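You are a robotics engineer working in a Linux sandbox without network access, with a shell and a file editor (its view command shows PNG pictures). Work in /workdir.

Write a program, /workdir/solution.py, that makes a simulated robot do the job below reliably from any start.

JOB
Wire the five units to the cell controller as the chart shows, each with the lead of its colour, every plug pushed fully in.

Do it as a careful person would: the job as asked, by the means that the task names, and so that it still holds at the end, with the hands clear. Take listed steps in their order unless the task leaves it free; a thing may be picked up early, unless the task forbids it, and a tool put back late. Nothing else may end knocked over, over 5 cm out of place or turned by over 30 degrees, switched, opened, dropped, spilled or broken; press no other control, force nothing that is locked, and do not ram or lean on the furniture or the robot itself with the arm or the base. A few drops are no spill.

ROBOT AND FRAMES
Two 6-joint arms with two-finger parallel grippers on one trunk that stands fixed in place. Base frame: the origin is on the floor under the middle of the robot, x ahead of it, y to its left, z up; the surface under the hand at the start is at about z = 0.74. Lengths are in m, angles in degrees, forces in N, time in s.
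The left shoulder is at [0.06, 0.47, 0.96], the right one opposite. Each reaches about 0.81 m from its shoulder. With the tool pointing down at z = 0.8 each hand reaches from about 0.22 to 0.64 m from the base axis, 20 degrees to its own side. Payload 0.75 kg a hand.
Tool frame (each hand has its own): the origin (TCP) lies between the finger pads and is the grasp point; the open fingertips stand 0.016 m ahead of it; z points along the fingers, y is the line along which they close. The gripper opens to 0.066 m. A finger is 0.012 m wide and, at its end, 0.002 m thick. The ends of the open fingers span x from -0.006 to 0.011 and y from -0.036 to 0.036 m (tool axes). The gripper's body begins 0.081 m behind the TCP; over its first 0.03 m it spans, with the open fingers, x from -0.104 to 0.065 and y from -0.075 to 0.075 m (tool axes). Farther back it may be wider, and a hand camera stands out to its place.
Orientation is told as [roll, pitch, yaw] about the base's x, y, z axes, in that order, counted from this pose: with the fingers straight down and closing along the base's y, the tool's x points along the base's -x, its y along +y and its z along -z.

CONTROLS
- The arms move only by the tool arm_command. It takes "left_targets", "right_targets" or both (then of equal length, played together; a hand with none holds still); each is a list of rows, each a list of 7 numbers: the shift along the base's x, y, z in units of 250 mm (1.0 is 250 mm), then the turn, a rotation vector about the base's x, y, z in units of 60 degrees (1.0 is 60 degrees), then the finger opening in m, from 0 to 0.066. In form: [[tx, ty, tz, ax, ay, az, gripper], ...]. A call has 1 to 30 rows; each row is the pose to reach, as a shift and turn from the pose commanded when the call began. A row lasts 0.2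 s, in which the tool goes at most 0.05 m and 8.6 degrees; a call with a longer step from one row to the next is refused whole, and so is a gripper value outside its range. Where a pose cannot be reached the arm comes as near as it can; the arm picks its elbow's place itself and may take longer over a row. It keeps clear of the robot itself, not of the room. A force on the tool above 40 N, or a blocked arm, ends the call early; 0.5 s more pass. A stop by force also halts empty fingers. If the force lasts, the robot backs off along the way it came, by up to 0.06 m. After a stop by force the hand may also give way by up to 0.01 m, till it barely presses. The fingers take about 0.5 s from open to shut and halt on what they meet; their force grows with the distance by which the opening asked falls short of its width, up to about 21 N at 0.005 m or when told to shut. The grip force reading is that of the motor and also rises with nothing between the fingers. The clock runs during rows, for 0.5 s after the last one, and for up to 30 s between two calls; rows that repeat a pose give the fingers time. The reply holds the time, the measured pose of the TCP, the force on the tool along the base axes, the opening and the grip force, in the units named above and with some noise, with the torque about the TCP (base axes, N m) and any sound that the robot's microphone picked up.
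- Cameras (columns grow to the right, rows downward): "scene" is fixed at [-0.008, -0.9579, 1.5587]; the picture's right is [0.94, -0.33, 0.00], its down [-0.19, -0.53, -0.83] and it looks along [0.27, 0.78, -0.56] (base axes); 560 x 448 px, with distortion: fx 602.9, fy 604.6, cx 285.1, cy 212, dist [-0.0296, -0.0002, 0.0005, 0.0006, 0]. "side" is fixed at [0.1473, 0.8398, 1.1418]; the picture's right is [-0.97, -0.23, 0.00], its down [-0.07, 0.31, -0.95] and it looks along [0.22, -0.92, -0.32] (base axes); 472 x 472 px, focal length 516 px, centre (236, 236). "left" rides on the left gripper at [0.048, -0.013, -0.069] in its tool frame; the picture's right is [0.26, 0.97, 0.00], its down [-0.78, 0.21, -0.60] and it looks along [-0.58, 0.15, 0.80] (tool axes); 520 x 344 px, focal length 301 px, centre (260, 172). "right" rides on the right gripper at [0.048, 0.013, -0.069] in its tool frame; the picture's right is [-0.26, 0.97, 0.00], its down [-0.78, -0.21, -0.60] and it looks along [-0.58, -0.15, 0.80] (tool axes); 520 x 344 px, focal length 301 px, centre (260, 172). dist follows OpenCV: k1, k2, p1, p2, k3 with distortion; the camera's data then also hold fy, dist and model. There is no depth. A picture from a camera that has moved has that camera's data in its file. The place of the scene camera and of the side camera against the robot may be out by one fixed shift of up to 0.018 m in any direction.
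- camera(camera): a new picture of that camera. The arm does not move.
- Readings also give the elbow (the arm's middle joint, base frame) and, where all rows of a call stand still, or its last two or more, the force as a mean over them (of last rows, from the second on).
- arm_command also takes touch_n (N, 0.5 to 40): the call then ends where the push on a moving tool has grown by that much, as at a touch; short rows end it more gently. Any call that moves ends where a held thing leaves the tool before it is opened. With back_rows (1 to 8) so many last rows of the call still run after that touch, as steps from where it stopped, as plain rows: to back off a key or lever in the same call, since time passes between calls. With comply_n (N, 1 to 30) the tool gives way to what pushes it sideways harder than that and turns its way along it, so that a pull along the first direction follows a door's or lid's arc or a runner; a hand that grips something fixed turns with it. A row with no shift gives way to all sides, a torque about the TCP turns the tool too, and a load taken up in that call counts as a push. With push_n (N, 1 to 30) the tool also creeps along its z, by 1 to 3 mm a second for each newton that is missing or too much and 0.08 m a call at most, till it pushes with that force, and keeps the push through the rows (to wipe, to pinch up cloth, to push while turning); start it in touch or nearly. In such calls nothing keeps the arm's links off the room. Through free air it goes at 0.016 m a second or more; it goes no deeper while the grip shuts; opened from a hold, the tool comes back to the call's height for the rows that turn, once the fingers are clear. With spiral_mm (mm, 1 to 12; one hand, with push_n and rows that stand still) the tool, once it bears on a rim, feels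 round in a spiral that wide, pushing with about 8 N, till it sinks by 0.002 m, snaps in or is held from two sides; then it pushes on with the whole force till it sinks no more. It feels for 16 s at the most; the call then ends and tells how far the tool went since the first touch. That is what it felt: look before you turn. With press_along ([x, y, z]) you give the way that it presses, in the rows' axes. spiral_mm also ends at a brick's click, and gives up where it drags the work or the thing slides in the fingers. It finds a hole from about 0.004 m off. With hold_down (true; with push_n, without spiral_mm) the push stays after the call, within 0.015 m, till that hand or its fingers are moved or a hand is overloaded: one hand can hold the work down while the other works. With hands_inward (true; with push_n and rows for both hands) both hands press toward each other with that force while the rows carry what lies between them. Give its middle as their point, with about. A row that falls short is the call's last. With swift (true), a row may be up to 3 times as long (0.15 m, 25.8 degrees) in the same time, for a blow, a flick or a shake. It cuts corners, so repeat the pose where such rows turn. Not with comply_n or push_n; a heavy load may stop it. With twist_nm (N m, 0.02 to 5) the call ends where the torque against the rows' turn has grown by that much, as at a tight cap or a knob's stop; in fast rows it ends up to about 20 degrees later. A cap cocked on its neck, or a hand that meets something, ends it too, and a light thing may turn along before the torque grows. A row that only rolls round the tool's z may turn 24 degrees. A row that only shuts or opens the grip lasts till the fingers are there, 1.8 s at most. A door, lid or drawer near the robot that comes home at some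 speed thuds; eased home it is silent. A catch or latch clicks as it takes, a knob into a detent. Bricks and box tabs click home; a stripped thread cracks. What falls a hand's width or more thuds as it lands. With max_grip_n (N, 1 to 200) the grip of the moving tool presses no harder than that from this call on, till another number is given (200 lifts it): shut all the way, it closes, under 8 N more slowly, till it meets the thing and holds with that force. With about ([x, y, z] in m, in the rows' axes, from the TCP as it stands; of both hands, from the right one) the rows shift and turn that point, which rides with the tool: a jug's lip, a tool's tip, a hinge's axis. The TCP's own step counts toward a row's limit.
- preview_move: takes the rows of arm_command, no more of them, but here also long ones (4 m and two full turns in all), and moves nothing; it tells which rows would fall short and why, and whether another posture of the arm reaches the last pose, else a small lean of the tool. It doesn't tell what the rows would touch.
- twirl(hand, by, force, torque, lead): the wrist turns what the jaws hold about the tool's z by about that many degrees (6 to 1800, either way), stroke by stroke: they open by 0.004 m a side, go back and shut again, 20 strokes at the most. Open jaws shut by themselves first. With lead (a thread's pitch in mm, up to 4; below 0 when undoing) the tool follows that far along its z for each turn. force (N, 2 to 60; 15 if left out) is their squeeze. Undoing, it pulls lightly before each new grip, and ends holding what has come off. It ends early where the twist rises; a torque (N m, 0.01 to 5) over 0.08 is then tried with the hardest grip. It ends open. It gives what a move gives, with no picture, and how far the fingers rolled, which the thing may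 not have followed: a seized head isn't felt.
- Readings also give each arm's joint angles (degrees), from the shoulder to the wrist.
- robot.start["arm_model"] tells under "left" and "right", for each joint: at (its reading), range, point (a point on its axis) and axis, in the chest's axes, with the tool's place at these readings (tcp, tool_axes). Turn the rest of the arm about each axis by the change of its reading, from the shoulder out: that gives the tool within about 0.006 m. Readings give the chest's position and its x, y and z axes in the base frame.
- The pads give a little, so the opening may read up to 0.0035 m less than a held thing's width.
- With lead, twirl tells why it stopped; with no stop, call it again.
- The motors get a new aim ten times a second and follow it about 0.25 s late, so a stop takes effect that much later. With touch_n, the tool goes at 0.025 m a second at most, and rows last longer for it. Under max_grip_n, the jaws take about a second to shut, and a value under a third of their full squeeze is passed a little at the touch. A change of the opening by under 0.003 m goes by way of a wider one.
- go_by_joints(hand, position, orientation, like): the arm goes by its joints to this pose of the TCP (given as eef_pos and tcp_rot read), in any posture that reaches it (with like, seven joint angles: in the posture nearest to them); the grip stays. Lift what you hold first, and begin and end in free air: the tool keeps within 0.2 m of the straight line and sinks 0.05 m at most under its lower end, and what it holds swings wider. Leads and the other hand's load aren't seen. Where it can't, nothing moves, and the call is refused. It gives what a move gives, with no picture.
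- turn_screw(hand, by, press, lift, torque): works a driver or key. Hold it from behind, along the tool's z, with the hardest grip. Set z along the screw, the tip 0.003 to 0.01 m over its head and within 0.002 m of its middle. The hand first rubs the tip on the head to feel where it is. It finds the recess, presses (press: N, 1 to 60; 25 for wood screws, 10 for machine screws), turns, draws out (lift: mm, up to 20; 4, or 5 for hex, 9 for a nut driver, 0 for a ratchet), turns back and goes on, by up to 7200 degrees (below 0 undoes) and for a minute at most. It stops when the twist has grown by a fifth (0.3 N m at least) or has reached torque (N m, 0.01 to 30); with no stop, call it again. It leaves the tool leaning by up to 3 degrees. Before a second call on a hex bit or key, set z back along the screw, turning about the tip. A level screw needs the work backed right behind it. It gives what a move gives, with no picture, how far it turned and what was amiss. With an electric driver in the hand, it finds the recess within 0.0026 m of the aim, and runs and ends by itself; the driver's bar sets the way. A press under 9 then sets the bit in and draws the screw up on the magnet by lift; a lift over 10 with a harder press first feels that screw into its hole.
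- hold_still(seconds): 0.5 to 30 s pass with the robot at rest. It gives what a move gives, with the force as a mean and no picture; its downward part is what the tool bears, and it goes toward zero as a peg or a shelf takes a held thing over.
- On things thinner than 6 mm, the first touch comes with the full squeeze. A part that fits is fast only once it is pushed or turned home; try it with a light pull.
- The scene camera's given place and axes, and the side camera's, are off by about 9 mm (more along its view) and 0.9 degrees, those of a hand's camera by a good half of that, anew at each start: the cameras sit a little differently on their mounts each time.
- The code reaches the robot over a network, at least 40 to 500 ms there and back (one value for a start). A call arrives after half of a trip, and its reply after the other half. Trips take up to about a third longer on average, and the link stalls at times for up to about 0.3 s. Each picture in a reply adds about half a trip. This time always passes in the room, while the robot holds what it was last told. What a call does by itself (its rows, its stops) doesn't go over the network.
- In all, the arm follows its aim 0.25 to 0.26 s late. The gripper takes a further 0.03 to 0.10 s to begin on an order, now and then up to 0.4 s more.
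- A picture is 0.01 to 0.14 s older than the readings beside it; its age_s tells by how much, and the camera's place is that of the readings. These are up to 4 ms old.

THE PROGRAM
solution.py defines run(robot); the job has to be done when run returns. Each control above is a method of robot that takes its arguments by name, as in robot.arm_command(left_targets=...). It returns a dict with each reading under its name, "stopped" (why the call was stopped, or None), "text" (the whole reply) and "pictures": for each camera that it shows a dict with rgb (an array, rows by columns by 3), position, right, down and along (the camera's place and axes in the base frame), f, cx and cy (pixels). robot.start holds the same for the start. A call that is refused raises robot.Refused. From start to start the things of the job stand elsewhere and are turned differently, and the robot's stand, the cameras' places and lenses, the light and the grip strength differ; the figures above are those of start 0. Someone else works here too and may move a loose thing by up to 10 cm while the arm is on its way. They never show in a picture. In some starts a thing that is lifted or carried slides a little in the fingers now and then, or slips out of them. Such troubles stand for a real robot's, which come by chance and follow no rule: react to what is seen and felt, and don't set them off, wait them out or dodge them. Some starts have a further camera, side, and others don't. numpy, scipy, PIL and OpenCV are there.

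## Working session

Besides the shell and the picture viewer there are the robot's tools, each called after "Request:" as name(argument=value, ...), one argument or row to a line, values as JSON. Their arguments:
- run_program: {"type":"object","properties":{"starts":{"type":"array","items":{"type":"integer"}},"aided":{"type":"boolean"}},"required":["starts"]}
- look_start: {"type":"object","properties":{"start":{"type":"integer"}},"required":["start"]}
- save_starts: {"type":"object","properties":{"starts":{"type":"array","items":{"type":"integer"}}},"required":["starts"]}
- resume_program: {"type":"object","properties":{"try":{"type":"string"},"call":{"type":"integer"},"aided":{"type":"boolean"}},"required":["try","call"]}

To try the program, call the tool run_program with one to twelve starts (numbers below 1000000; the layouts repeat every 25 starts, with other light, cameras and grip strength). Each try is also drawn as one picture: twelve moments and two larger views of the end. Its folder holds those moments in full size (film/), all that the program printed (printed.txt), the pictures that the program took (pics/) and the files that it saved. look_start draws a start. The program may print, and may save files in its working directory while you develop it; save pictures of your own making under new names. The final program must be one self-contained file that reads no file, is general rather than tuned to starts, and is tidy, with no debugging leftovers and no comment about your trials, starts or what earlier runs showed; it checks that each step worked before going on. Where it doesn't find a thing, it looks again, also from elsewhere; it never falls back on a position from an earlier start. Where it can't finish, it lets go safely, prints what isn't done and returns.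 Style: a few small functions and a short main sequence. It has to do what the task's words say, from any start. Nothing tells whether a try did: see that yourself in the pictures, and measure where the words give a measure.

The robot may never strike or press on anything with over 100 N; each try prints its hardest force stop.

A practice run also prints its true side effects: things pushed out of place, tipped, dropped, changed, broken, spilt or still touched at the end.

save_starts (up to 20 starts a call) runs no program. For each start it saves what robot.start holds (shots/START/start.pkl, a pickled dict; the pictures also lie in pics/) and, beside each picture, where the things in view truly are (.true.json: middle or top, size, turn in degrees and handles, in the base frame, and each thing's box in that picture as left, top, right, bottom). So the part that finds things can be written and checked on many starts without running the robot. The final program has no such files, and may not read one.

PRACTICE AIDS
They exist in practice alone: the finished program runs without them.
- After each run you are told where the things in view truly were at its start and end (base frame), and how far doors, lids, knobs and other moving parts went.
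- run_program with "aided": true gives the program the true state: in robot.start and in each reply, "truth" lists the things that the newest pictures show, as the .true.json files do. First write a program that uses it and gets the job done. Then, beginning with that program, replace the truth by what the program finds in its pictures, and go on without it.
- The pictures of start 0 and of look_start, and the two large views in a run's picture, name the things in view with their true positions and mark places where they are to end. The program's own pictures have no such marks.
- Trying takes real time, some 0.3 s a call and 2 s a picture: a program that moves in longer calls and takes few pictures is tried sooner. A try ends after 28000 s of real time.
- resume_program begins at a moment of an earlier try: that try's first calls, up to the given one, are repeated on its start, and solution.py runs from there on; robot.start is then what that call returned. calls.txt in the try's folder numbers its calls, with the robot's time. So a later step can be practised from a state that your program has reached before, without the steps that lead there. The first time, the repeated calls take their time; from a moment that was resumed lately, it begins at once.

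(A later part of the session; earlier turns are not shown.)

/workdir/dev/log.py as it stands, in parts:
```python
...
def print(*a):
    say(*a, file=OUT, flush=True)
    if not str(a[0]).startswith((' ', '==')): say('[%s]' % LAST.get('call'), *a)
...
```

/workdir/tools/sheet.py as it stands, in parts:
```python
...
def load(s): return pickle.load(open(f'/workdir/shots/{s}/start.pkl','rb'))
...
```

```bash
cd /workdir; cat src/a_geom.py src/b_view.py
```

```text
"""Wire five units to the cell controller as the chart shows.

All places are in the bench frame: its origin lies on the table under the middle
of the controller's front face, x points into that face, y to the left and z up.
Each arm learns where it stands in that frame from its own hand camera.
"""
from itertools import permutations

import cv2
import numpy as np
from numpy.linalg import inv, norm
from scipy.ndimage import gaussian_filter1d
from scipy.spatial.transform import Rotation

MM = 0.001
DEG = np.pi / 180

# The equipment: middle and half width of each box, and the sockets from left to right.
UNITS = {"SUPPLY": 0.320, "STOP": 0.215, "DOOR": -0.200, "LAMP": -0.275, "HORN": -0.350}
PORTS = {"24 V": 0.125, "IN 1": 0.075, "IN 2": 0.025,
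         "OUT 1": -0.025, "OUT 2": -0.075, "OUT 3": -0.125}
SOCKETS = {**UNITS, **PORTS}
BOXES = [(0.320, 0.0446), (0.215, 0.0323), (0.0, 0.1493),
         (-0.200, 0.0323), (-0.275, 0.0323), (-0.350, 0.0323)]
BOX_FOOT, BOX_TOP, BOX_FRONT, BOX_BACK = 0.0054, 0.0731, 0.0012, 0.0698
SOCKET_HEIGHT, HOLE_RADIUS, RING_RADIUS = 0.0417, 0.0033, 0.0074

# A plug, in its own frame: x points along the pin.
PLUG_HALF, PLUG_ROUNDING = 0.0075, 0.0033
PIN_TIP, PLUG_FRONT, PLUG_REAR, BOOT_END = 0.024, 0.014, -0.0151, -0.024
PIN_LENGTH = PIN_TIP - PLUG_FRONT
# The sheen on its rim makes a black plug look this much smaller.
BLACK_SIZE = np.diag([0.985, 0.97, 0.97, 1])

# A finger's outline from the hand camera, in the tool frame and from its pad outward.
FINGER = np.array([[17.9, 21.2, -30], [8.4, 1.85, 16], [7.5, 0, 16],
                   [-1.3, -0.1, 15.8], [-21.9, 5.6, -40]]) * MM

COLOURS = {"red": (1, -0.8, -0.2), "yellow": (0.3, 0.7, -1), "green": (-0.9, 1, -0.1),
           "blue": (-0.2, -0.8, 1), "black": (-1 / 3, -1 / 3, -1 / 3)}
HUES = {"red": 0, "yellow": 45, "green": 140, "blue": 220}


class Trouble(Exception):
    """A step did not work."""


# ---------------------------------------------------------------- geometry

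def pose(place=(0, 0, 0), turn=(0, 0, 0)):
    """The 4 x 4 pose with this place and this rotation vector."""
    matrix = np.eye(4)
    matrix[:3, :3] = cv2.Rodrigues(np.array(turn, float))[0]
    matrix[:3, 3] = place
    return matrix


def flat_pose(x, y, z, yaw):
    return pose((x, y, z), (0, 0, yaw))


def yaw_of(frame):
    return np.arctan2(frame[1, 0], frame[0, 0])


def apply(frame, points):
    return np.asarray(points) @ frame[:3, :3].T + frame[:3, 3]


def gap(goal, start):
    """Shift and rotation vector that lead from one pose to another."""
    turn = Rotation.from_matrix(goal[:3, :3] @ start[:3, :3].T).as_rotvec()
    return np.r_[goal[:3, 3] - start[:3, 3], turn]


def shifted(frame, step):
    """The pose moved by a shift and turned about its own origin, along the outer axes."""
    moved = pose(frame[:3, 3] + step[:3], step[3:] if len(step) > 3 else (0, 0, 0))
    moved[:3, :3] = moved[:3, :3] @ frame[:3, :3]
    return moved


def circle(x, radius, count=16):
    angles = np.linspace(0, 2 * np.pi, count, endpoint=False)
    return np.c_[np.full(count, x), radius * np.cos(angles), radius * np.sin(angles)]


def line_marks(start, end, count):
    """Points along a line, each with the line's direction."""
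    start, end = np.array(start), np.array(end)
    points = start + np.linspace(0.1, 0.9, count)[:, None] * (end - start)
    return np.c_[points, np.tile((end - start) / norm(end - start), (count, 1))]


def block(xs, ys, zs):
    return np.stack(np.meshgrid(xs, ys, zs, indexing="ij"), -1).reshape(-1, 3)


def plug_parts():
    """Points on the rounded body and on the boot of a plug."""
    ball = np.vstack([circle(np.sin(a), np.cos(a), 12) for a in np.linspace(-1.5, 1.5, 9) + 0.02])
    core = np.where(ball > 0, (PLUG_FRONT, PLUG_HALF, PLUG_HALF), (PLUG_REAR, -PLUG_HALF, -PLUG_HALF))
    body = core + PLUG_ROUNDING * (ball - np.where(ball > 0, 1, -1))
    return body, np.vstack([circle(PLUG_REAR, 0.0044), circle(BOOT_END, 0.0029)])


PLUG_PARTS = plug_parts()
LYING_DOUBT = (0.002, 0.002, 0.0005, DEG, DEG, 3 * DEG)
TILTED_DOUBT = (0.002, 0.002, 0.0012, 8 * DEG, 5 * DEG, 4 * DEG)
HELD_DOUBT = (0.0015, 0.0007, 0.0015, 1.5 * DEG, 3 * DEG, 1.5 * DEG)
SEATED_DOUBT = (0.005, 0.0005, 0.0005, 10 * DEG, 2 * DEG, 2 * DEG)


# ---------------------------------------------------------------- pictures

class View:
    """A hand camera's picture, with the camera's pose in the bench frame."""

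    def __init__(self, picture, white):
        self.rgb = (picture["rgb"] / white).astype(np.float32)
        self.hue, saturation, self.bright = cv2.split(
            cv2.cvtColor(cv2.GaussianBlur(self.rgb, (0, 0), 0.8), cv2.COLOR_RGB2HSV))
        self.tint = saturation * self.bright / (self.bright + 0.1)
        self.focal = picture["f"]
        self.centre = np.array([picture["cx"], picture["cy"]]) - 0.5
        self.clear = np.ones(self.rgb.shape[:2], np.float32)
        self.camera = np.eye(4)
        self.seen = []

    def pixels(self, points, frame=None):
        """Where points show; frame leads from their frame to the camera's."""
        local = apply(inv(self.camera) if frame is None else frame, points)
        return local[..., :2] / np.maximum(local[..., 2:], 0.005) * self.focal + self.centre

    def matrix(self):
        """The 3 x 4 matrix that projects points of the bench frame."""
        return np.c_[np.diag([self.focal, self.focal, 1])[:, :2], np.r_[self.centre, 1]] @ inv(self.camera)[:3]

    def normals(self, marks, frame):
        points, along = marks[:, :3], marks[:, 3:]
        step = self.pixels(points + 1e-4 * along, frame) - self.pixels(points, frame)
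        return step[:, ::-1] * (1, -1) / (norm(step, axis=1)[:, None] + 1e-9)

    def tone(self, colour):
        """An image that is high on a lead of this colour, evened out for shade."""
        return self.rgb @ np.float32(COLOURS[colour]) / (cv2.blur(self.bright, (31, 31)) + 0.15)

    def likeness(self, colour):
        """How much each pixel looks like a lead of this colour, from 0 to 1."""
        size = int(0.04 * self.focal / max(self.camera[2, 3], 0.09))
        if colour == "black":
            around = cv2.morphologyEx(self.bright, cv2.MORPH_CLOSE, np.ones((size, size), np.uint8))
            return ramp(self.bright / (around + 0.02), 0.72, 0.52) * ramp(self.tint, 0.3, 0.2)
        chroma = self.tint * (self.bright + 0.1) * (abs((self.hue - HUES[colour] + 180) % 360 - 180) < 26)
        peak = cv2.dilate(chroma, np.ones((size // 4, size // 4), np.uint8))
        return ramp(chroma / (peak + 0.01), 0.3, 0.55) * ramp(self.tint, 0.12, 0.22)

    def others(self, colour, among=COLOURS):
        """How much each pixel looks like a lead of another colour."""
        return np.max([self.likeness(name) for name in among if name != colour], 0)


def camera_pose(picture):
    axes = np.transpose([picture[key] for key in ("right", "down", "along")])
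    return pose(picture["position"], Rotation.from_matrix(axes).as_rotvec())


def ramp(values, low, high):
    return np.clip((values - low) / (high - low), 0, 1)


def sample(image, pixels):
    """Values of an image at pixels; zero outside it."""
    grid = np.clip(pixels, -1e4, 1e4).astype(np.float32).reshape(len(pixels), -1, 2)
    values = cv2.remap(image, grid, None, cv2.INTER_LINEAR)
    return values.reshape(pixels.shape[:-1] + image.shape[2:])


def paint(image, pixels, value, margin=0):
    """Fill the convex hull of these pixels."""
    hull = cv2.convexHull(np.round(np.clip(pixels, -3000, 3000) * 8).astype(np.int32))
    cv2.fillConvexPoly(image, hull, value, shift=3)
    if margin:
        cv2.polylines(image, [hull], True, value, 2 * margin, shift=3)


def edge_offsets(view, image, pixels, normals, reach, falling):
    """Distance along each normal to the strongest edge, and how far to trust it."""
    steps = np.arange(-reach - 1.5, reach + 1.6, 0.5)
    line = pixels[:, None] + normals[:, None] * steps[:, None]
    slope = gaussian_filter1d(sample(image, line), 1.5, axis=1, order=1)
    strength = -slope if falling else norm(slope, axis=2)
    strength = strength * (sample(view.clear, line) > 0.99)
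    before, top, after = strength[:, :-2], strength[:, 1:-1], strength[:, 2:]
    peaks = top * (top >= before) * (top >= after) * (np.minimum(before, after) > 0)
    best = (peaks * (1 - 0.4 * (steps[1:-1] / (reach + 0.5)) ** 2)).argmax(1)
    before, top, after = (values[np.arange(len(best)), best] for values in (before, peaks, after))
    offsets = steps[best + 1] + 0.25 * (before - after) / np.minimum(before - 2 * top + after, -1e-6)
    return np.where(top > 0, offsets, 0), ramp(top, 0.008, 0.028)


def refine(view, frame_of, state, prior, cover, matches):
    """Robust least squares: move the state till model points lie on what was matched to them.

    matches holds the points, and for each a direction in the picture, the matched
    distance along it, a weight and the miss (pixels) beyond which it counts little.
    """
    points, normals, distances, weights, scale = matches

    def misses(x):
        return (view.pixels(points, frame_of(x)) * normals).sum(1) - distances

    miss, stiffness = misses(state), inv(cover)
    slopes = np.array([misses(state + 1e-6 * d) - miss for d in np.eye(len(state))]).T / 1e-6
    step = np.zeros(len(state))
    for widen in (4, 2, 1, 1):
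        trust = weights / (1 + ((miss + slopes @ step) / (scale * widen)) ** 2) ** 2
        known = stiffness + slopes.T @ (slopes * trust[:, None])
        step = -np.linalg.solve(known, slopes.T @ (trust * miss) + stiffness @ (state - prior))
    return state + step, inv(known), trust


def fit_edges(view, image, outline, frame_of, state, prior, cover, reaches):
    """Fit a model's outline to a picture's edges; gives state, covariance and each point's fit."""
    for reach in reaches:
        frame = frame_of(state)
        points, normals, weights = outline(frame)
        pixels = view.pixels(points, frame)
        offsets, found = edge_offsets(view, image, pixels, normals, reach, image.ndim == 2)
        distances = (pixels * normals).sum(1) + offsets
        matches = (points, normals, distances, weights * found, 0.4 + reach / 3)
        state, left, trust = refine(view, frame_of, state, prior, cover, matches)
    return state, left, np.sqrt(trust / weights)[sample(view.clear, pixels) > 0.99]


def best_guess(score, state, spread, rounds=5, count=300):
    """Random search around a state, narrowing in on the highest score."""
    random = np.random.default_rng(0)
    state, spread = np.array(state, float), np.array(spread, float)
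    for _ in range(rounds):
        tries = np.vstack([state, state + spread * random.uniform(-1, 1, (count, len(state)))])
        scores = [score(x) for x in tries]
        state, spread = tries[np.argmax(scores)], spread / 2
    return state, max(scores)


def contrast(view, image, points, outward, frame, step):
    """How much higher the image is just inside an outline than just outside it."""
    sides = view.pixels(points, frame) + step * outward * np.array([-1, 1])[:, None, None]
    inside, outside = sample(image, sides)
    return (np.clip(inside - outside, -0.5, 0.5) * sample(view.clear, sides).min(0)).mean()


# ---------------------------------------------------------------- fingers

def finger_points(opening):
    return [(FINGER + (0, opening / 2, 0)) * (1, side, 1) for side in (1, -1)]


def fit_mount(view, mount, opening):
    """Correct the camera's pose on the hand by the outline of the open fingers."""
    marks = []
    for points, order in zip(finger_points(opening), (-1, 1)):
        for index, count in ((0, 16), (2, 6), (3, 16)):
            marks.append(line_marks(*points[index:index + 2][::order], count))
    marks = np.vstack(marks)
    dark = -np.log(view.rgb.mean(2) + 0.15)
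    blurred = cv2.GaussianBlur(dark, (0, 0), 2.5)
    outward = view.normals(marks, inv(mount))

    def frame_of(x):
        return inv(shifted(mount, x))

    shift = best_guess(lambda x: contrast(view, blurred, marks[:, :3], outward, frame_of(x), 5),
                       np.zeros(3), [0.016] * 3, count=1000)[0]
    state, _, fit = fit_edges(
        view, -view.rgb.mean(2), lambda frame: (marks[:, :3], view.normals(marks, frame), 1.0), frame_of,
        np.r_[shift, 0, 0, 0], np.zeros(6), np.diag([0.008] * 3 + [0.3 * DEG] * 3) ** 2, (6, 4, 2, 2))
    return shifted(mount, state), fit.mean()


def hide_fingers(view, mount, opening):
    for points, side in zip(finger_points(opening), (1, -1)):
        root = np.array([[0.024, 0.010, -0.045], [0.03, 0.05, -0.045], [-0.03, 0.008, -0.06], [-0.03, 0.05, -0.06]])
        root = (root + (0, opening / 2, 0)) * (1, side, 1)
        paint(view.clear, view.pixels(points, inv(mount)), 0, 2)
        paint(view.clear, view.pixels(np.vstack([points[[0, 4]], root]), inv(mount)), 0, 2)


# ---------------------------------------------------------------- equipment

def socket_place(name):
    return np.array([0, SOCKETS[name], SOCKET_HEIGHT])


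def equipment_marks(sockets, eye):
    """Points on the rings of these sockets and on the boxes' edges, with weights."""
    marks, weights = [], []
    for name in sockets:
        for x, radius in ((-0.0003, HOLE_RADIUS), (0, RING_RADIUS)):
            ring = circle(x, radius)
            marks.append(np.c_[ring + socket_place(name), np.cross((1, 0, 0), ring) / radius])
            plain = radius == HOLE_RADIUS or name in PORTS or name == "STOP"
            weights += [1.0 if plain else 0.2] * len(ring)
    for middle, half in BOXES:
        left, right, count = middle + half, middle - half, int(half / 0.005)
        lines = [((x, left, BOX_TOP), (x, right, BOX_TOP), count) for x in (BOX_FRONT, BOX_BACK)]
        lines += [((BOX_FRONT, y, BOX_FOOT), (BOX_FRONT, y, BOX_TOP), 6) for y in (left, right)]
        lines += [((BOX_FRONT, y, BOX_TOP), (BOX_BACK, y, BOX_TOP), 6) for y in (left, right)]
        marks += [line_marks(*line) for line in lines]
    marks = np.vstack(marks)
    weights = np.r_[weights, np.full(len(marks) - len(weights), 0.3)]
    shown = (marks[:, 0] < 0.005) | (eye[2] > BOX_TOP + 0.03)
    return marks[shown], weights[shown]


def find_socket(view, name, reach):
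    """The pixel of a socket's middle, looked for within reach (m) of its expected place."""
    cell, half = 0.0005, 14
    steps = np.arange(-half - int(reach / cell), half + int(reach / cell) + 1) * cell
    pixels = view.pixels(socket_place(name) + block([0], steps, steps)).reshape(len(steps), -1, 2)
    radius = np.hypot(*np.mgrid[-half:half + 1, -half:half + 1]) * cell
    disc = np.float32(radius < 0.0068)
    pattern = np.float32(np.clip((radius - HOLE_RADIUS) / 0.0012 + 0.5, 0, 1))
    pattern = (pattern - pattern[disc > 0].mean()) * disc
    patch = sample(view.rgb.min(2), pixels)
    total, squares, clear = (cv2.matchTemplate(image, disc, cv2.TM_CCORR) for image in
                             (patch, patch ** 2, sample(view.clear, pixels)))
    spread = np.sqrt(np.maximum(squares - total ** 2 / disc.sum(), 0.05 ** 2 * disc.sum()))
    match = cv2.matchTemplate(patch, pattern, cv2.TM_CCORR) / spread / norm(pattern)
    match *= clear > 0.93 * disc.sum()
    row, column = np.unravel_index(match.argmax(), match.shape)
    return pixels[row + half, column + half] if match.max() > 0.82 else None


def guess_bench(view):
    """Rough x, y and yaw of the equipment in the frame of the view's camera pose."""
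    dark, yellow = ramp(view.bright, 0.62, 0.42) * ramp(view.tint, 0.3, 0.2), view.likeness("yellow")
    maps = np.dstack([dark, yellow, 1 - np.maximum(dark, yellow)]) - 0.5
    maps = cv2.GaussianBlur(maps * view.clear[..., None], (0, 0), 2)
    ys = np.arange(-0.38, 0.37, 0.01)
    top = block([0.01, 0.03, 0.055], ys, [BOX_TOP])
    points = np.vstack([top, block([0], ys, [0.015, 0.028]), block([-0.012, 0.13], ys, [0])])
    kind = np.where(abs(points[:, 1]) < 0.15, 0, np.where(abs(points[:, 1] - UNITS["STOP"]) < 0.033, 1, 2))
    kind[points[:, 2] == 0] = 2
    wanted = np.eye(3)[kind] * (1, 3, 0.5)

    def score(x):
        return (sample(maps, view.pixels(apply(flat_pose(x[0], x[1], 0, x[2]), points))) * wanted).sum()

    return best_guess(score, np.zeros(3), (0.09, 0.16, 7 * DEG), count=1500)[0]


def fit_equipment(view, camera_of, state, cover, sockets):
    """Update an arm's calibration by the sockets and boxes in its picture."""
    def frame_of(x):
        return inv(camera_of(x))

    prior, view.camera = state, camera_of(state)
    tries = np.random.default_rng(0).multivariate_normal(state, cover, 30)
    frames = [view.camera @ frame_of(x) for x in tries]
    found, sure = {}, []
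    for name in sockets:
        place = socket_place(name)
        doubt = np.std([apply(frame, place) for frame in frames], 0).max()
        pixel = find_socket(view, name, np.clip(4 * doubt, 0.008, 0.02))
        if pixel is not None:
            found[name] = pixel
        elif doubt < 0.0012:
            sure.append(name)
    view.seen = list(found)
    if found:
        points = np.repeat([socket_place(name) for name in found], 2, 0)
        matches = (points, np.tile(np.eye(2), (len(found), 1)), np.ravel(list(found.values())), 1.0, 8)
        for _ in range(3):
            state = refine(view, frame_of, state, prior, cover, matches)[0]
    if found or sure or view.camera[2, 3] > 0.2:
        marks, weights = equipment_marks(view.seen + sure, view.camera[:3, 3])
        state, cover, _ = fit_edges(
            view, view.rgb, lambda frame: (marks[:, :3], view.normals(marks, frame), weights),
            frame_of, state, prior, cover, (4, 3, 2, 2))
    view.camera = camera_of(state)
    return state, cover
```

```bash
cd /workdir; cat src/c_plug.py src/d_chart.py dev/log.py; cat tools/sl.py; ls runs
```

```text
# ---------------------------------------------------------------- plugs

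def plug_outline(view, frame):
    """Points on a plug's outline as the camera sees it, their outward normals and weights."""
    hulls = [cv2.convexHull(np.float32(view.pixels(part, frame)), returnPoints=False)[:, 0] for part in PLUG_PARTS]
    points, normals = [], []
    for index, part in enumerate(PLUG_PARTS):
        corners = part[np.r_[hulls[index], hulls[index][0]]]
        pixels = view.pixels(corners, frame)
        lengths = np.r_[0, np.cumsum(norm(np.diff(pixels, axis=0), axis=1))]
        other = np.float32(view.pixels(PLUG_PARTS[1 - index][hulls[1 - index]], frame))
        for length in np.linspace(0, lengths[-1], (64, 24)[index], endpoint=False):
            k = np.searchsorted(lengths, length, "right") - 1
            share = (length - lengths[k]) / (lengths[k + 1] - lengths[k])
            along = (pixels[k + 1] - pixels[k]) / (lengths[k + 1] - lengths[k])
            point = corners[k] + share * (corners[k + 1] - corners[k])
            covered = cv2.pointPolygonTest(other, tuple(map(float, view.pixels(point, frame))), True) > -1
            if not covered and point[0] > BOOT_END + 0.001:
                points.append(point)
                normals.append((along[1], -along[0]))
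    points = np.array(points)
    return points, np.array(normals), np.where(points[:, 0] < PLUG_REAR, 0.5, 1.0)


def hide_plug(view, plug):
    for part in PLUG_PARTS:
        paint(view.clear, view.pixels(apply(plug, part)), 0, 3)


def fit_plug(view, colour, guess, doubt):
    """A plug's pose from its outline near a guess, and the share of the outline that fits.

    doubt tells how far the guess may be off, along and about the plug's own axes.
    """
    size = BLACK_SIZE if colour == "black" else np.eye(4)

    def frame_of(x):
        return inv(view.camera) @ guess @ pose(x[:3], x[3:]) @ size

    state, _, fit = fit_edges(
        view, view.tone(colour), lambda frame: plug_outline(view, frame), frame_of,
        np.zeros(6), np.zeros(6), np.diag(np.square(doubt)), (4, 3, 2, 2))
    return guess @ pose(state[:3], state[3:]), fit.sum() / max(len(fit), 30)


def track_plug(view, colour, guess, doubt, spread):
    """As fit_plug, but it also searches within spread, in case the plug has moved."""
    frame = inv(view.camera) @ guess
    points, outward, _ = plug_outline(view, frame)
    step = np.clip(0.0012 * view.focal / norm(frame[:3, 3]), 2, 4)
    image = cv2.GaussianBlur(view.tone(colour), (0, 0), step / 2)
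    x = best_guess(lambda x: contrast(view, image, points, outward, frame @ pose(x[:3], x[3:]), step),
                   np.zeros(6), spread, count=250)[0]
    near, far = (fit_plug(view, colour, start, doubt) for start in (guess, guess @ pose(x[:3], x[3:])))
    return far if far[1] > near[1] + 0.06 else near


def track_lying(view, colour, guess, reach):
    """As track_plug, for a plug on the table: it may stand on an edge, and other leads may cross it."""
    view.clear *= cv2.dilate(view.others(colour, HUES), np.ones((3, 3))) < 0.5
    spread = (reach, reach, 0, 0, 0, 20 * reach)
    best = track_plug(view, colour, levelled(guess), LYING_DOUBT, spread)
    for roll in np.radians([15, -15, 35, -35]) if best[1] < 0.75 else []:
        tilted = levelled(guess) @ pose((0, 0, PLUG_HALF * (abs(np.sin(roll)) + np.cos(roll) - 1)), (roll, 0, 0))
        plug, fit = fit_plug(view, colour, track_plug(view, colour, tilted, LYING_DOUBT, spread)[0], TILTED_DOUBT)
        best = max(best, (plug, fit - 0.05), key=lambda item: item[1])
    return best


def lead_across(view, colour, plug):
    """Whether another lead shows on top of a plug."""
    top = view.pixels(apply(plug, block(np.linspace(-0.012, 0.011, 12), np.linspace(-0.005, 0.005, 8), [PLUG_HALF])))
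    return (sample(view.others(colour), top) * sample(view.clear, top)).mean() > 0.1


def lying_plugs(view, colour):
    """The plugs of a colour that lie on the table in this view, as (pose, score), best first."""
    signs, eye = (2 * view.likeness(colour) - 1) * view.clear, view.camera[:3, 3]
    xs, ys = np.arange(-0.42, 0.05, MM), np.arange(-0.58, 0.58, MM)
    ground = view.matrix() @ np.array([[0, MM, xs[0]], [MM, 0, ys[0]], [0, 0, PLUG_HALF], [0, 0, 1]])
    plan = cv2.warpPerspective(signs, ground, (len(ys), len(xs)), flags=cv2.WARP_INVERSE_MAP | cv2.INTER_LINEAR)
    plan[eye[0] + (xs - eye[0]) * eye[2] / (eye[2] - PLUG_HALF) > -0.003] = 0
    blobs = cv2.blur(plan, (11, 11)) - 0.7 * np.maximum(cv2.blur(plan, (61, 61)) + 0.3, 0)
    blobs[-50:] = blobs[:50] = blobs[:, -50:] = blobs[:, :50] = -1
    plugs = []
    for _ in range(4):
        row, column = np.unravel_index(blobs.argmax(), blobs.shape)
        if blobs[row, column] < 0.45:
            break
        patch = plan[row - 50:row + 51, column - 50:column + 51]
        plug, score = match_plug(view, patch, np.array([xs[row], ys[column], PLUG_HALF]))
        cv2.circle(blobs, (int(column), int(row)), 14, -1, -1)
        whole = sample(view.clear, view.pixels(apply(plug, block([-0.03, -0.015, 0, 0.018], [-0.01, 0, 0.01], [0]))))
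        if score > 0.45 and whole.mean() > 0.8 and all(norm(gap(plug, other)[:3]) > 0.013 for other, _ in plugs):
            plug, fit = fit_plug(view, colour, plug, (0.004, 0.004, 0.0005, DEG, DEG, 8 * DEG))
            plugs.append((levelled(plug), min(score, fit - 0.08)))
    return sorted((item for item in plugs if item[1] > 0.45), key=lambda item: -item[1])


def levelled(plug):
    return flat_pose(*plug[:2, 3], PLUG_HALF, yaw_of(plug))


def match_plug(view, patch, middle):
    """The best pose of a plug in a patch of a plan view of the table, and its score."""
    eye, best = view.camera[:3, 3], (None, -np.inf)
    lead = np.vstack([circle(BOOT_END, 0.002), circle(BOOT_END - 0.008, 0.002)])
    for yaw in np.arange(0, 360, 7.5) * DEG:
        shape = np.zeros((71, 71), np.float32)
        for part in (*PLUG_PARTS, lead):
            rays = apply(flat_pose(*middle, yaw), part) - eye
            flat = eye + rays * (middle[2] - eye[2]) / rays[:, 2:] - middle
            paint(shape, flat[:, 1::-1] / MM + 35, 1)
        rim = cv2.dilate(shape, np.ones((9, 9))) - shape
        scores = cv2.matchTemplate(patch, (shape - 0.3 * rim) / (shape + 0.3 * rim).sum(), cv2.TM_CCORR)
        if scores.max() > best[1]:
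            row, column = np.unravel_index(scores.argmax(), scores.shape)
            best = flat_pose(*middle + np.array([row - 15, column - 15, 0]) * MM, yaw), scores.max()
    return best


def lead_points(view, colour):
    """Points on the table, in front of the equipment, that have a lead's colour."""
    points = block(np.arange(-0.35, -0.01, 0.003), np.arange(-0.45, 0.45, 0.003), [0.003])
    pixels = view.pixels(points).reshape(-1, 300, 2)
    return points[sample(view.likeness(colour) * view.clear, pixels).ravel() > 0.4]


# ---------------------------------------------------------------- chart

# The sheet leans back; on it, y runs to the left of its middle and z up from its lower edge.
CHART_LEAN = 25 * DEG
BAND_HALF, BAND_FOOT, BAND_TOP = 0.193, 0.188, 0.258
UNIT_COLUMNS = dict(zip(UNITS, np.linspace(0.158, -0.158, len(UNITS))))
PORT_COLUMNS = dict(zip(PORTS, np.linspace(0.157, -0.157, len(PORTS))))
LINE_HEIGHTS = (0.121, 0.128, 0.178, 0.182)


def find_chart(view):
    """The sheet's pose, by its dark band and its yellow field."""
    def sheet_at(x):
        return flat_pose(x[0], x[1], 0, x[2]) @ pose(turn=(0, CHART_LEAN, 0))

    dark, yellow = ramp(view.bright, 0.75, 0.5) * ramp(view.tint, 0.3, 0.2), view.likeness("yellow")
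    maps = np.dstack([dark, yellow, 1 - np.maximum(dark, yellow)]) - 0.5
    maps = cv2.GaussianBlur(maps * view.clear[..., None], (0, 0), 2)
    points = block([0], np.linspace(-0.203, 0.203, 30), [0.065, 0.09, 0.108, 0.135, 0.178, 0.195, 0.21, 0.25, 0.265])
    band = (abs(points[:, 1]) < BAND_HALF) & (points[:, 2] > BAND_FOOT) & (points[:, 2] < BAND_TOP)
    field = (abs(points[:, 1] - UNIT_COLUMNS["STOP"]) < 0.035) & (points[:, 2] < 0.115)
    wanted = np.c_[band, 3 * field, ~band & ~field]
    guess = sheet_at(best_guess(lambda x: (sample(maps, view.pixels(apply(sheet_at(x), points))) * wanted).sum(),
                                (0.125, 0, 0), (0.09, 0.28, 16 * DEG), count=2000)[0])
    corners = block([0], [BAND_HALF, -BAND_HALF], [BAND_FOOT, BAND_TOP])[[0, 1, 3, 2, 0]]
    marks = np.vstack([line_marks(*corners[k:k + 2], count) for k, count in enumerate((12, 24, 12, 24))])
    state = fit_edges(
        view, -view.bright, lambda frame: (marks[:, :3], view.normals(marks, frame), 1.0),
        lambda x: inv(view.camera) @ guess @ pose(x[:3], x[3:]), np.zeros(6), np.zeros(6),
        np.diag([0.01, 0.01, 0.006, 2 * DEG, 2 * DEG, 4 * DEG]) ** 2, (6, 4, 2, 2))[0]
    return guess @ pose(state[:3], state[3:])


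def drawn_line(view, sheet, unit, port):
    """How plainly the chart joins a unit to a port, and the colour along that way against the paper's."""
    heights = np.linspace(LINE_HEIGHTS[0], LINE_HEIGHTS[-1], 40)
    ys = np.interp(heights, LINE_HEIGHTS, np.repeat([UNIT_COLUMNS[unit], PORT_COLUMNS[port]], 2))
    around = block([0], *[np.linspace(-0.003, 0.003, 3)] * 2)
    pixels = view.pixels(apply(sheet, np.c_[0 * ys, ys, heights][:, None] + around))
    paper = sample(view.rgb, view.pixels(apply(sheet, block([0], np.linspace(-0.18, 0.18, 20), heights[::4]))))
    ink = sample(view.rgb, pixels) / np.percentile(paper, 70, axis=0)
    strength = (1 - ink.min(2)) * (sample(view.clear, pixels) > 0.99)
    return np.percentile(strength.max(1), 15), np.median(ink[np.arange(len(ink)), strength.argmax(1)], 0)


def colour_name(ink):
    hue, saturation, _ = cv2.cvtColor(np.float32([[ink]]), cv2.COLOR_RGB2HSV)[0, 0]
    return "black" if saturation < 0.22 else min(HUES, key=lambda name: abs((hue - HUES[name] + 180) % 360 - 180))


def chart_wiring(view, sheet):
    """The colour of the lead for each socket that the chart uses; None unless all lines are plain."""
    wiring = {}
    for unit in UNITS:
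        lines = {port: drawn_line(view, sheet, unit, port) for port in PORTS}
        port, second = sorted(lines, key=lambda name: -lines[name][0])[:2]
        if lines[port][0] < 0.15 + max(lines[second][0], 0.1):
            return None
        wiring[unit] = wiring[port] = colour_name(lines[port][1])
    return wiring if sorted(wiring.values()) == sorted(2 * list(COLOURS)) else None


# ---- development logging (not part of the final program)
import pickle, time, traceback
np.set_printoptions(precision=1, suppress=True, linewidth=200)
U = np.r_[[1000] * 3, [1 / DEG] * 3]
say = print
OUT = open('log.txt', 'w')
def print(*a):
    say(*a, file=OUT, flush=True)
    if not str(a[0]).startswith((' ', '==')): say('[%s]' % LAST.get('call'), *a)
LOG = {'views': [], 'moves': [], 'events': []}
LAST = {'t': [], 'time': 0}
def six(T): return gap(T, np.eye(4)) * U
def wrap(owner, name, after=None, before=None):
    f = owner[name] if isinstance(owner, dict) else getattr(owner, name)
    def g(*a, **k):
        b = before(*a, **k) if before else None
        r = f(*a, **k)
        if after: after(r, b, *a, **k)
        return r
    owner.__setitem__(name, g) if isinstance(owner, dict) else setattr(owner, name, g)
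G = globals()
def _view(v, b, arm):
    v.n = len(LOG['views'])
    LOG['views'].append(dict(n=v.n, arm=arm.name, call=LAST.get('call'), white=arm.white, camera=v.camera, mount=arm.mount, width=arm.width, held=arm.held,
                             focal=v.focal, centre=v.centre, seen=v.seen, plugs=[], state=arm.state, joints=arm.joints, truth=LAST['t']))
wrap(Arm, 'view', _view)
def _locate(r, b, arm, v, *a):
    LOG['views'][v.n].update(camera=v.camera, seen=v.seen, state=arm.state)
    print(' look', v.n, arm.name[0], 'call', LAST.get('call'), 'seen', len(v.seen), 'corr', gap(arm.tool(), arm.tool(b)) * U, 'w %.1f' % (arm.width * 1000))
wrap(Arm, 'locate', _locate, lambda arm, *a: arm.state.copy())
def _track(r, b, view, colour, guess, doubt, *a):
    kind = 'lying' if doubt is LYING_DOUBT else 'held' if doubt is HELD_DOUBT else 'seated'
    LOG['views'][view.n]['plugs'].append((colour, r[0], r[1], kind, guess))
    t = sorted((t for t in LAST['t'] if t['name'] == colour + ' plug'), key=lambda t: norm(np.array(t['centre'][:2]) - LAST['bench'][:2] - r[0][:2, 3]))
    print('   ' + kind, colour, six(r[0]), 'tip', apply(r[0], (PIN_TIP, 0, 0)) * 1000, '%.2f' % r[1], 'd', six(inv(guess) @ r[0]), *([t[0]['centre'], t[0]['yaw'], t[0]['tilt']] if t else []))
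def _tl(r, b, view, colour, guess, reach):
    LAST['quiet'] = False; _track(r, b, view, colour, guess, LYING_DOUBT)
wrap(G, 'track_plug', lambda *a: None if LAST.get('quiet') else _track(*a))
wrap(G, 'track_lying', _tl, lambda *a: LAST.update(quiet=True))
wrap(G, 'lead_order', lambda r, b, *a: print('== order', r))
wrap(G, 'next_job', lambda r, b, cell: print('== job', r[1], r[2], 'loose', *['%s(%d %d %d)' % (i.colour[:3], *six(i.plug)[[0, 1, 5]]) for i in cell.loose]))
wrap(G, 'check_sockets', lambda r, b, cell: print('CHECKED', cell.not_home(), cell.empty(), {k: round(float(v) * 1000, 1) for k, v in cell.doubtful.items()}))
def _lying(r, b, view, colour):
    LOG['views'][view.n]['plugs'] += [(colour, p, s, 'survey', None) for p, s in r]
    if r: print('   survey', colour, *['(%d %d %d) %.2f' % (*six(p)[[0, 1, 5]], s) for p, s in r])
wrap(G, 'lying_plugs', _lying)
def _move(r, b, arm, *goals, **k):
    print('     move', arm.name[0], '' if r else 'STOPPED', k.get('push', ''), gap(arm.tool(), goals[-1]) * U, 'q', (arm.joints[2:] / DEG).round(), 'F', arm.force)
    LOG['moves'].append(dict(arm=arm.name, q0=b[0], slack0=b[1], q=arm.joints, cmd=arm.solve(arm.command, arm.joints)[0], goal=arm.joints_for(goals[-1], arm.joints)[0], k=k, ok=r, F=arm.force, T=LAST['T'], n=len(goals)))
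wrap(Arm, 'move', _move, lambda arm, *a, **k: (arm.joints, arm.slack))
def _read(r, b, arm, reply):
    LAST['T'] = reply[arm.name + '_ft_torque']; LAST['bench'] = arm.state[:2]; LAST['time'] = reply['t']
    if reply.get('stopped'): print('STOP', reply['stopped'])
    for k in reply:
        if 'sound' in k or 'heard' in k: print(' SOUND', k, reply[k]) if reply[k] == 'snap' else print('SOUND', reply[k])
wrap(Arm, 'read', _read)
def _grip(r, b, arm, o): print('     grip', o, 'w %.1f' % (arm.width * 1000))
wrap(Arm, 'grip', _grip)
def _say(name):
    def b(*a, **k):
        print('==', name, 't=%.0f' % LAST['time'], 'call', LAST.get('call'), *[x.name if isinstance(x, Arm) else (x.colour, six(x.plug)[[0, 1, 5]].round().tolist()) if isinstance(x, Loose) else six(x) if isinstance(x, np.ndarray) and x.shape == (4, 4) else round(x / DEG) if isinstance(x, float) else x for x in a if not isinstance(x, (Cell, np.ndarray)) or np.shape(x) == (4, 4)])
    if name in G: wrap(G, name, None, b)
for _n in ('pick', 'plug_in', 'set_down', 'next_job', 'enter', 'push_home', 'recover', 'push_again', 'check_sockets', 'put_aside', 'read_chart'): _say(_n)
_run = run
def run(robot):
    LAST['call'] = 0
    class Spy:
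        start = robot.start; Refused = robot.Refused
        def __getattr__(self, name):
            def f(**k):
                r = getattr(robot, name)(**k); LAST['call'] += 1
                if name == 'camera':
                    LAST['t'] = r.get('truth') or []
                    if r.get('heard'): print('SOUND in camera', r['heard'])
                return r
            return f
    t0 = time.time()
    try: _run(Spy())
    finally:
        pickle.dump(LOG, open('log.pkl', 'wb')); OUT.close(); say('sim s', round(LAST['time']), 'calls', LAST['call'], 'real s', round(time.time() - t0), 'cpu', round(time.process_time()))
# usage: sl.py run  n1 n2 a-b ... [-c] (crop) 
exec(open('tools/lib.py').read())
def loadlog(run):
    log=pickle.load(open(run+'/log.pkl','rb')); log['run']=run; return log
def view_of(log,n):
    e=log['views'][n]; fs=sorted(glob.glob(f"{log['run']}/pics/*_{e['arm']}.png"),key=lambda f:int(os.path.basename(f).split('_')[0])); f=[fs[-1-sum(x['arm']==e['arm'] for x in log['views'][n+1:])]]
    v=View(dict(rgb=cv2.imread(f[0])[...,::-1],f=e['focal'],cx=e['centre'][0]+.5,cy=e['centre'][1]+.5),e['white']); v.camera=e['camera']; v.seen=e['seen']; v.n=n
    hide_fingers(v,e['mount'],e['width']); return v,e
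if __name__=='__main__':
    run=glob.glob('runs/'+sys.argv[1]+'*')[0] if not os.path.isdir('runs/'+sys.argv[1]) else 'runs/'+sys.argv[1]
    log=loadlog(run); ns=[]; crop='-c' in sys.argv; raw='-r' in sys.argv
    for a in sys.argv[2:]:
        if a[0]!='-': p=a.split('-'); ns+=list(range(int(p[0]),min(int(p[-1])+1,len(log['views']))))
    ims=[]
    for n in ns:
        v,e=view_of(log,n); k=2 if crop else 1
        v.clear[:]=1; im=show(v,k)
        if not raw:
            m=equipment_marks(list(SOCKETS),v.camera[:3,3])[0][:,:3]; dots(im,v.pixels(m[::2]),k)
            for c,p,f,*_ in e["plugs"]: drawplug(im,v,p,k)
        ims.append(im[:480,360:680] if crop else im)
    mont(ims,'view/a.png',min(len(ims),6 if crop else 3),1,ns)
003_start0
004_start0
005_start0
005_start1
005_start2
006_start0
007_start0
008_start0
009_start0
010_start0
011_start1
011_start11
011_start16
011_start17
011_start2
011_start20
011_start23
011_start5
012_start16
012_start17
012_start20
012_start5
013_start0
013_start16
013_start20
013_start5
014_start0
014_start16
014_start20
014_start5
015_start0
015_start15
015_start5
015_start6
```

```bash
cd /workdir; ls runs/015_start0; cat runs/015_start0/printed.txt | cut -c1-400; grep -n -E "^== (push_home|check)|SOUND|CHECKED" runs/015_start0/log.txt | head -60
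```

```text
calls.txt
film
film.png
log.pkl
log.txt
pics
printed.txt
solution.py
[391] CHECKED 0 [] {'STOP': 8.9, 'SUPPLY': 9.3, '24 V': 9.5, 'IN 2': 9.7, 'IN 1': 9.6, 'OUT 1': 9.4, 'OUT 3': 9.7, 'LAMP': 7.9, 'HORN': 10.0, 'DOOR': 9.6}
sim s 681 calls 392 real s 1125 cpu 125
59:== push_home t=75 call 36 left 24 V 0 0
61: SOUND heard snap
142:== push_home t=168 call 88 left OUT 1 -10 1
145: SOUND heard snap
235:== push_home t=274 call 148 right IN 2 20 2
236: SOUND heard snap
281:== push_home t=322 call 177 left STOP 0 3
283: SOUND heard snap
326:== push_home t=372 call 207 right LAMP 0 4
328: SOUND heard snap
371:== push_home t=420 call 237 right OUT 3 0 5
373: SOUND heard snap
415:== push_home t=468 call 266 right HORN -10 6
417: SOUND heard snap
494:== push_home t=558 call 318 left IN 1 0 7
495: SOUND heard snap
538:== push_home t=602 call 347 right DOOR 0 8
539: SOUND heard snap
582:== push_home t=648 call 376 left SUPPLY 0 9
584: SOUND heard snap
590:== check_sockets t=658 call 382
610:CHECKED 0 [] {'STOP': 8.9, 'SUPPLY': 9.3, '24 V': 9.5, 'IN 2': 9.7, 'IN 1': 9.6, 'OUT 1': 9.4, 'OUT 3': 9.7, 'LAMP': 7.9, 'HORN': 10.0, 'DOOR': 9.6}
```

```bash
cd /workdir; for r in 015_start0 015_start5 015_start6 015_start15; do echo $r; grep CHECKED runs/$r/log.txt; grep -A9 "^== push_home" runs/$r/log.txt | grep -E "push_home|move|SOUND" | cut -c1-150 | head -24; done
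```

```text
015_start0
CHECKED 0 [] {'STOP': 8.9, 'SUPPLY': 9.3, '24 V': 9.5, 'IN 2': 9.7, 'IN 1': 9.6, 'OUT 1': 9.4, 'OUT 3': 9.7, 'LAMP': 7.9, 'HORN': 10.0, 'DOOR': 9.6}
== push_home t=75 call 36 left 24 V 0 0
     move l  6 [-1.  -0.  -0.7  0.3  0.1 -0.3] q [ 93. -42.  36.  71.] F [-7.4  1.1  3.4]
 SOUND heard snap
     move l  9 [-0.8  0.1 -0.7  0.   0.1 -0.3] q [ 93. -42.  36.  71.] F [-19.2  10.5   2.4]
     move l  12 [-1.7  0.  -0.8  0.1  0.  -0.4] q [ 93. -42.  36.  71.] F [-24.4  11.5   1.1]
     move l  0 [-0.1 -0.1  0.1 -0.2  0.   0.3] q [ 93. -42.  36.  71.] F [-2.5  0.   0. ]
     move l   [ 3.  -2.8  3.  -0.1 -0.1 -0.2] q [ 96. -40.  39.  71.] F [ 10.8 -10.5  -6.8]
     move l   [ 0.1 -1.6  4.  -0.4  0.4  0.5] q [90.  3. 94. 21.] F [-6.8  3.3 -8.9]
== push_home t=168 call 88 left OUT 1 -10 1
     move l  6 [-3.   0.  -0.   0.6 -0.2 -0.4] q [ 61. -27.  46.  67.] F [-22.3  19.4   4.2]
     move l  9 [-2.7 -0.   0.1  0.5 -0.1 -0.3] q [ 60. -27.  46.  66.] F [-21.1  15.9   2.6]
 SOUND heard snap
     move l  12 [-2.1 -0.2  0.   0.7 -0.2 -0.2] q [ 60. -27.  47.  66.] F [-27.9  22.1   2.9]
     move l  0 [-0.2  0.   0.1  0.  -0.1  0.1] q [ 60. -27.  47.  67.] F [ 11.3 -17.6  -0.1]
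     move l   [ 1.7 -2.3  1.6 -0.  -0.1 -0.3] q [ 66. -28.  47.  68.] F [ 12.8 -17.5  -5.2]
     move l   [ 0.8 -0.9  6.7 -0.3  0.4 -0.2] q [90.  3. 95. 20.] F [-3.4  1.9 -6.9]
== push_home t=274 call 148 right IN 2 20 2
 SOUND heard snap
     move r  6 [ 0.   0.   0.  -0.  -0.1 -0.1] q [ 59. -29.  33.  82.] F [-9.4 -4.4  3.4]
     move r  9 [-1.5  0.  -0.  -0.3 -0.2 -0.1] q [ 59. -29.  33.  82.] F [-24.6 -23.5   4.8]
     move r  0 [-0.2  0.2  0.   0.1 -0.  -0.4] q [ 59. -29.  33.  83.] F [-3.3 -4.3  1.3]
     move r   [ 2.   0.7 -3.8 -0.5 -0.   0.3] q [ 67. -32.  32.  86.] F [12.2 20.3 -6.9]
     move r   [-1.4  4.6  8.7  1.3  0.6  0.4] q [91. 15. 89. 16.] F [-1.  -0.4 -6.9]
     move l   [ 0.3  0.8  5.5 -0.6 -0.5  0.4] q [96. 27. 91.  5.] F [ 1.8 -0.8  2.7]
015_start5
CHECKED 0 [] {'STOP': 9.7, 'SUPPLY': 10.0, '24 V': 10.0, 'IN 2': 10.0, 'IN 1': 9.1, 'OUT 1': 9.8, 'OUT 3': 9.4, 'LAMP': 10.0, 'HORN': 10.0, 'DOOR': 10.0}
== push_home t=80 call 36 right OUT 1 0 0
     move r  6 [-2.1 -0.1 -0.1 -0.5  0.4  0.3] q [ 71. -29.  42.  63.] F [-7.1  1.   7. ]
 SOUND heard snap
     move r  9 [-0.4  0.2 -0.3 -0.1 -0.   0.1] q [ 71. -29.  42.  63.] F [-16.7  -7.5   2.6]
     move r  12 [-1.5  0.  -0.3 -0.2  0.1  0.6] q [ 71. -29.  42.  63.] F [-24.8 -12.4   0.2]
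     move r  0 [-0.   0.2 -0.  -0.   0.  -0.1] q [ 71. -29.  42.  63.] F [-0.6  0.1  0.4]
     move r   [ 1.2 -0.9 -2.9 -0.2  0.2  0.4] q [ 76. -29.  42.  63.] F [13.4 12.4 -6.3]
     move r   [-1.7  2.8  5.6  0.8  0.4  0.1] q [92. -5. 90. 28.] F [ 0.   0.8 -4.4]
== push_home t=170 call 87 left 24 V -10 1
     move l  6 [-1.1 -0.5 -0.5  0.5  0.2 -0. ] q [ 67. -29.  40.  69.] F [-4.6 -0.8  7.4]
 SOUND heard snap
     move l  9 [-0.3 -0.3 -0.3  0.3  0.1 -0.3] q [ 67. -28.  40.  68.] F [-25.4  17.2   3.2]
     move l  0 [-0.3  0.2  0.4  0.2  0.1  0.1] q [ 67. -28.  40.  68.] F [-7.8 10.3 -3.1]
     move l   [ 0.8  0.5 -4.2  0.4  0.2 -0.4] q [ 74. -29.  40.  71.] F [ 13.3 -13.8  -6.7]
     move l   [-0.1 -2.8  9.3 -0.7  0.9  0. ] q [93. 14. 84. 14.] F [-1.6  0.3 -7.1]
     move r   [-0.2  1.3  6.   0.3 -0.2  0.3] q [97. -0. 78. 21.] F [7.3 6.7 5.2]
== push_home t=265 call 138 right IN 2 10 2
     move r  6 [-1.6 -0.1 -0.9 -0.3 -0.1 -0. ] q [ 66. -29.  36.  69.] F [-15.6 -10.6   5.2]
     move r  9 [-2.1 -0.4 -0.9 -0.5 -0.1  0.4] q [ 66. -28.  36.  68.] F [-22.7 -14.7   2.9]
 SOUND heard snap
     move r  12 [-2.2 -0.3 -1.  -0.4 -0.1  0.5] q [ 66. -28.  36.  67.] F [-24.  -14.2   2.3]
     move r  0 [ 0.   0.3 -0.1  0.1 -0.1 -0.2] q [ 66. -29.  36.  68.] F [-1.4  0.6  1.3]
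     move r   [ 0.4 -1.7 -4.1 -0.5 -0.1  0.3] q [ 74. -30.  36.  70.] F [13.  14.7 -6.5]
     move r   [-2.1  4.1  8.9  1.4  0.2  0.9] q [92. -5. 90. 28.] F [-1.7 -0.7 -5.8]
015_start6
CHECKED 0 [] {'STOP': 9.4, 'SUPPLY': 10.0, '24 V': 10.0, 'IN 2': 10.0, 'IN 1': 10.0, 'OUT 1': 9.7, 'OUT 3': 9.8, 'LAMP': 10.0, 'HORN': 10.0, 'DOOR': 10.0}
== push_home t=86 call 44 left 24 V 0 0
     move l  6 [-1.4 -0.2  0.2  0.4  0.4 -0.2] q [ 91. -32.  35.  60.] F [-11.3   3.7   6.4]
 SOUND heard snap
     move l  9 [-0.6 -0.   0.3  0.3  0.1 -0.2] q [ 90. -33.  34.  60.] F [-25.1   9.3   3.9]
     move l  0 [ 0.   0.   0.1 -0.1  0.2  0.2] q [ 90. -32.  34.  60.] F [-9.   5.8 -0.9]
     move l   [ 1.  -2.6 -1.3  0.2 -0.  -0.2] q [ 95. -32.  36.  61.] F [13.6 -8.8 -7.7]
     move l   [-1.1  0.3  5.3 -0.8  0.3 -0.3] q [96. 21. 82.  8.] F [ 1.4 -1.4 -2.8]
== push_home t=131 call 72 left STOP 0 1
     move l  6 [-0.2  0.4  0.2  0.3  0.1 -0.4] q [104. -28.  23.  49.] F [-4.5 -1.4  4.5]
 SOUND heard snap
     move l  9 [-1.3  0.3 -0.  -0.  -0.1 -0.2] q [104. -29.  23.  49.] F [-20.2   3.8   5.2]
     move l  12 [-1.4  0.3 -0.  -0.   0.2 -0.1] q [103. -28.  24.  48.] F [-28.7   8.3   3.8]
     move l  0 [-0.   0.1 -0.  -0.  -0.1  0.2] q [103. -28.  24.  49.] F [ 0.4 -2.   1.4]
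     move l   [ 2.5  0.2  0.8 -0.1  0.1  0.2] q [107. -26.  26.  47.] F [12.8 -5.4 -8.1]
     move l   [-0.9 -0.4 -2.5  0.4  0.4  0.6] q [99. 18. 74.  7.] F [-1.5  0.5 -6. ]
== push_home t=232 call 130 left OUT 1 -10 2
     move l  6 [-1.7  0.4 -0.1  0.4 -0.2 -0.2] q [ 63. -16.  44.  57.] F [-22.8  17.4   6.8]
 SOUND heard snap
     move l  9 [-0.   0.1 -0.1  0.4 -0.4  0. ] q [ 62. -16.  44.  57.] F [-24.6  16.    3.4]
     move l  0 [-0.1 -0.   0.1  0.1 -0.2  0.1] q [ 62. -17.  44.  58.] F [-7.9  9.2 -1.7]
     move l   [ 1.5 -0.2 -4.3  0.4 -0.1  0.1] q [ 69. -19.  44.  61.] F [ 15.4 -15.   -5.7]
     move l   [ 0.2 -3.6  7.4 -0.8  0.2 -0.5] q [97. 29. 81.  2.] F [-0.2 -0.8 -5.6]
== push_home t=280 call 159 left IN 2 0 3
     move l  6 [-2.7 -0.7  0.  -0.1  0.3  0.1] q [ 69. -26.  48.  60.] F [-7.9  0.7  3.7]
015_start15
CHECKED 0 [] {'STOP': 9.8, 'SUPPLY': 10.0, '24 V': 9.7, 'IN 2': 9.3, 'IN 1': 10.0, 'OUT 1': 10.0, 'OUT 3': 9.3, 'LAMP': 9.7, 'HORN': 10.0, 'DOOR': 9.8}
== push_home t=101 call 55 right OUT 1 0 0
     move r  6 [-2.9 -0.2  0.9 -0.  -0.  -0.2] q [ 93. -30.  34.  68.] F [-22.8 -12.9   5.4]
 SOUND heard snap
     move r  9 [-1.2 -0.2  0.8 -0.1  0.1  0.1] q [ 92. -29.  34.  67.] F [-22.4 -11.7   3.8]
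     move r  12 [-2.3 -0.2  0.7 -0.1  0.   0. ] q [ 92. -29.  34.  67.] F [-27.7 -13.    5.9]
     move r  0 [-0.2  0.3  0.  -0.1 -0.  -0.2] q [ 92. -30.  34.  68.] F [-1.5  0.5  1.5]
     move r   [ 2.4 -0.7 -0.3 -0.  -0.2  0.1] q [ 95. -29.  36.  68.] F [11.6  9.6 -7. ]
     move r   [-2.4  1.7  2.2  0.8  0.6  0.4] q [88. -2. 98. 30.] F [-3.9 -1.7 -8.9]
== push_home t=148 call 86 right 24 V 10 1
     move r  6 [-2.4 -0.2 -0.3 -0.1 -0.1 -0.2] q [ 68. -37.  36.  85.] F [-21.3 -19.8   5.9]
 SOUND heard snap
     move r  9 [-1.  -0.1 -0.4 -0.  -0.2 -0.3] q [ 68. -37.  36.  85.] F [-23.2 -20.7   4.4]
     move r  0 [-0.1  0.3  0.2  0.3  0.2 -0.2] q [ 68. -37.  36.  85.] F [-5.5 -4.8  2.1]
     move r   [ 1.8 -0.  -2.5 -0.1 -0.4 -0.1] q [ 74. -40.  36.  89.] F [11.  15.5 -7.1]
     move r   [-3.8  4.3  6.3  1.9  0.6  1.7] q [93.  6. 85. 21.] F [-3.8 -1.3 -7.8]
== push_home t=230 call 136 right IN 2 0 2
     move r  6 [-1.8  0.  -1.2 -0.1  0.3 -0.3] q [ 79. -24.  42.  64.] F [-6.5  1.9  5.5]
 SOUND heard snap
     move r  9 [-0.6  0.  -0.9 -0.2 -0.1 -0.2] q [ 79. -25.  42.  64.] F [-23.4 -17.    2.7]
     move r  0 [-0.   0.2  0.  -0.  -0.  -0.1] q [ 79. -25.  42.  64.] F [-3.7 -3.5  2.5]
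     move r   [ 0.6  1.5 -0.8 -0.2 -0.1 -0.1] q [ 82. -25.  44.  65.] F [12.3 12.6 -6.9]
     move r   [0.7 2.5 3.4 0.9 0.2 0.5] q [88. -2. 98. 29.] F [-3.  -0.9 -6.8]
     move l   [-0.1  0.9 -0.3  0.   0.1 -0.3] q [98. 13. 80.  8.] F [-4.5  4.3 -6.2]
== push_home t=359 call 215 left STOP 0 3
```

```bash
cd /workdir; cat > tools/dp.py <<'E'
import pickle,sys,glob,numpy as np
for run in sys.argv[1:]:
    log=pickle.load(open(f'runs/{run}/log.pkl','rb'))
    print(run)
    last=None
    for e in log['views']:
        t=e['truth']
        if not t: continue
        if last is None: print([x['name'] for x in t]); print(t[0]); last={}
        for x in t:
            if x['name'].endswith('plug') and x['centre'][2]>0.775 and x['centre'][2]<0.79 and x['tilt']<6 or False:
                k=(x['name'],round(x['centre'][1],2))
                v=(x['centre'],x['yaw'],x['tilt'])
                if last.get(k)!=v: print(e['n'],e['call'],x['name'],v)
                last[k]=v
E
python tools/dp.py 015_start0 | cut -c1-300 | tail -70
```

```text
015_start0
['blue lead', 'blue plug', 'blue plug', 'red lead', 'red plug', 'red plug', 'black lead', 'black plug', 'black plug', 'yellow lead', 'yellow plug', 'yellow plug', 'green lead', 'green plug', 'green plug', 'wiring chart']
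{'name': 'blue lead', 'centre': [0.335, 0.336, 0.743], 'corners': [[0.263, 0.3, 0.742], [0.443, 0.295, 0.747], [0.446, 0.365, 0.747], [0.263, 0.378, 0.742]], 'top_z': 0.747}
```

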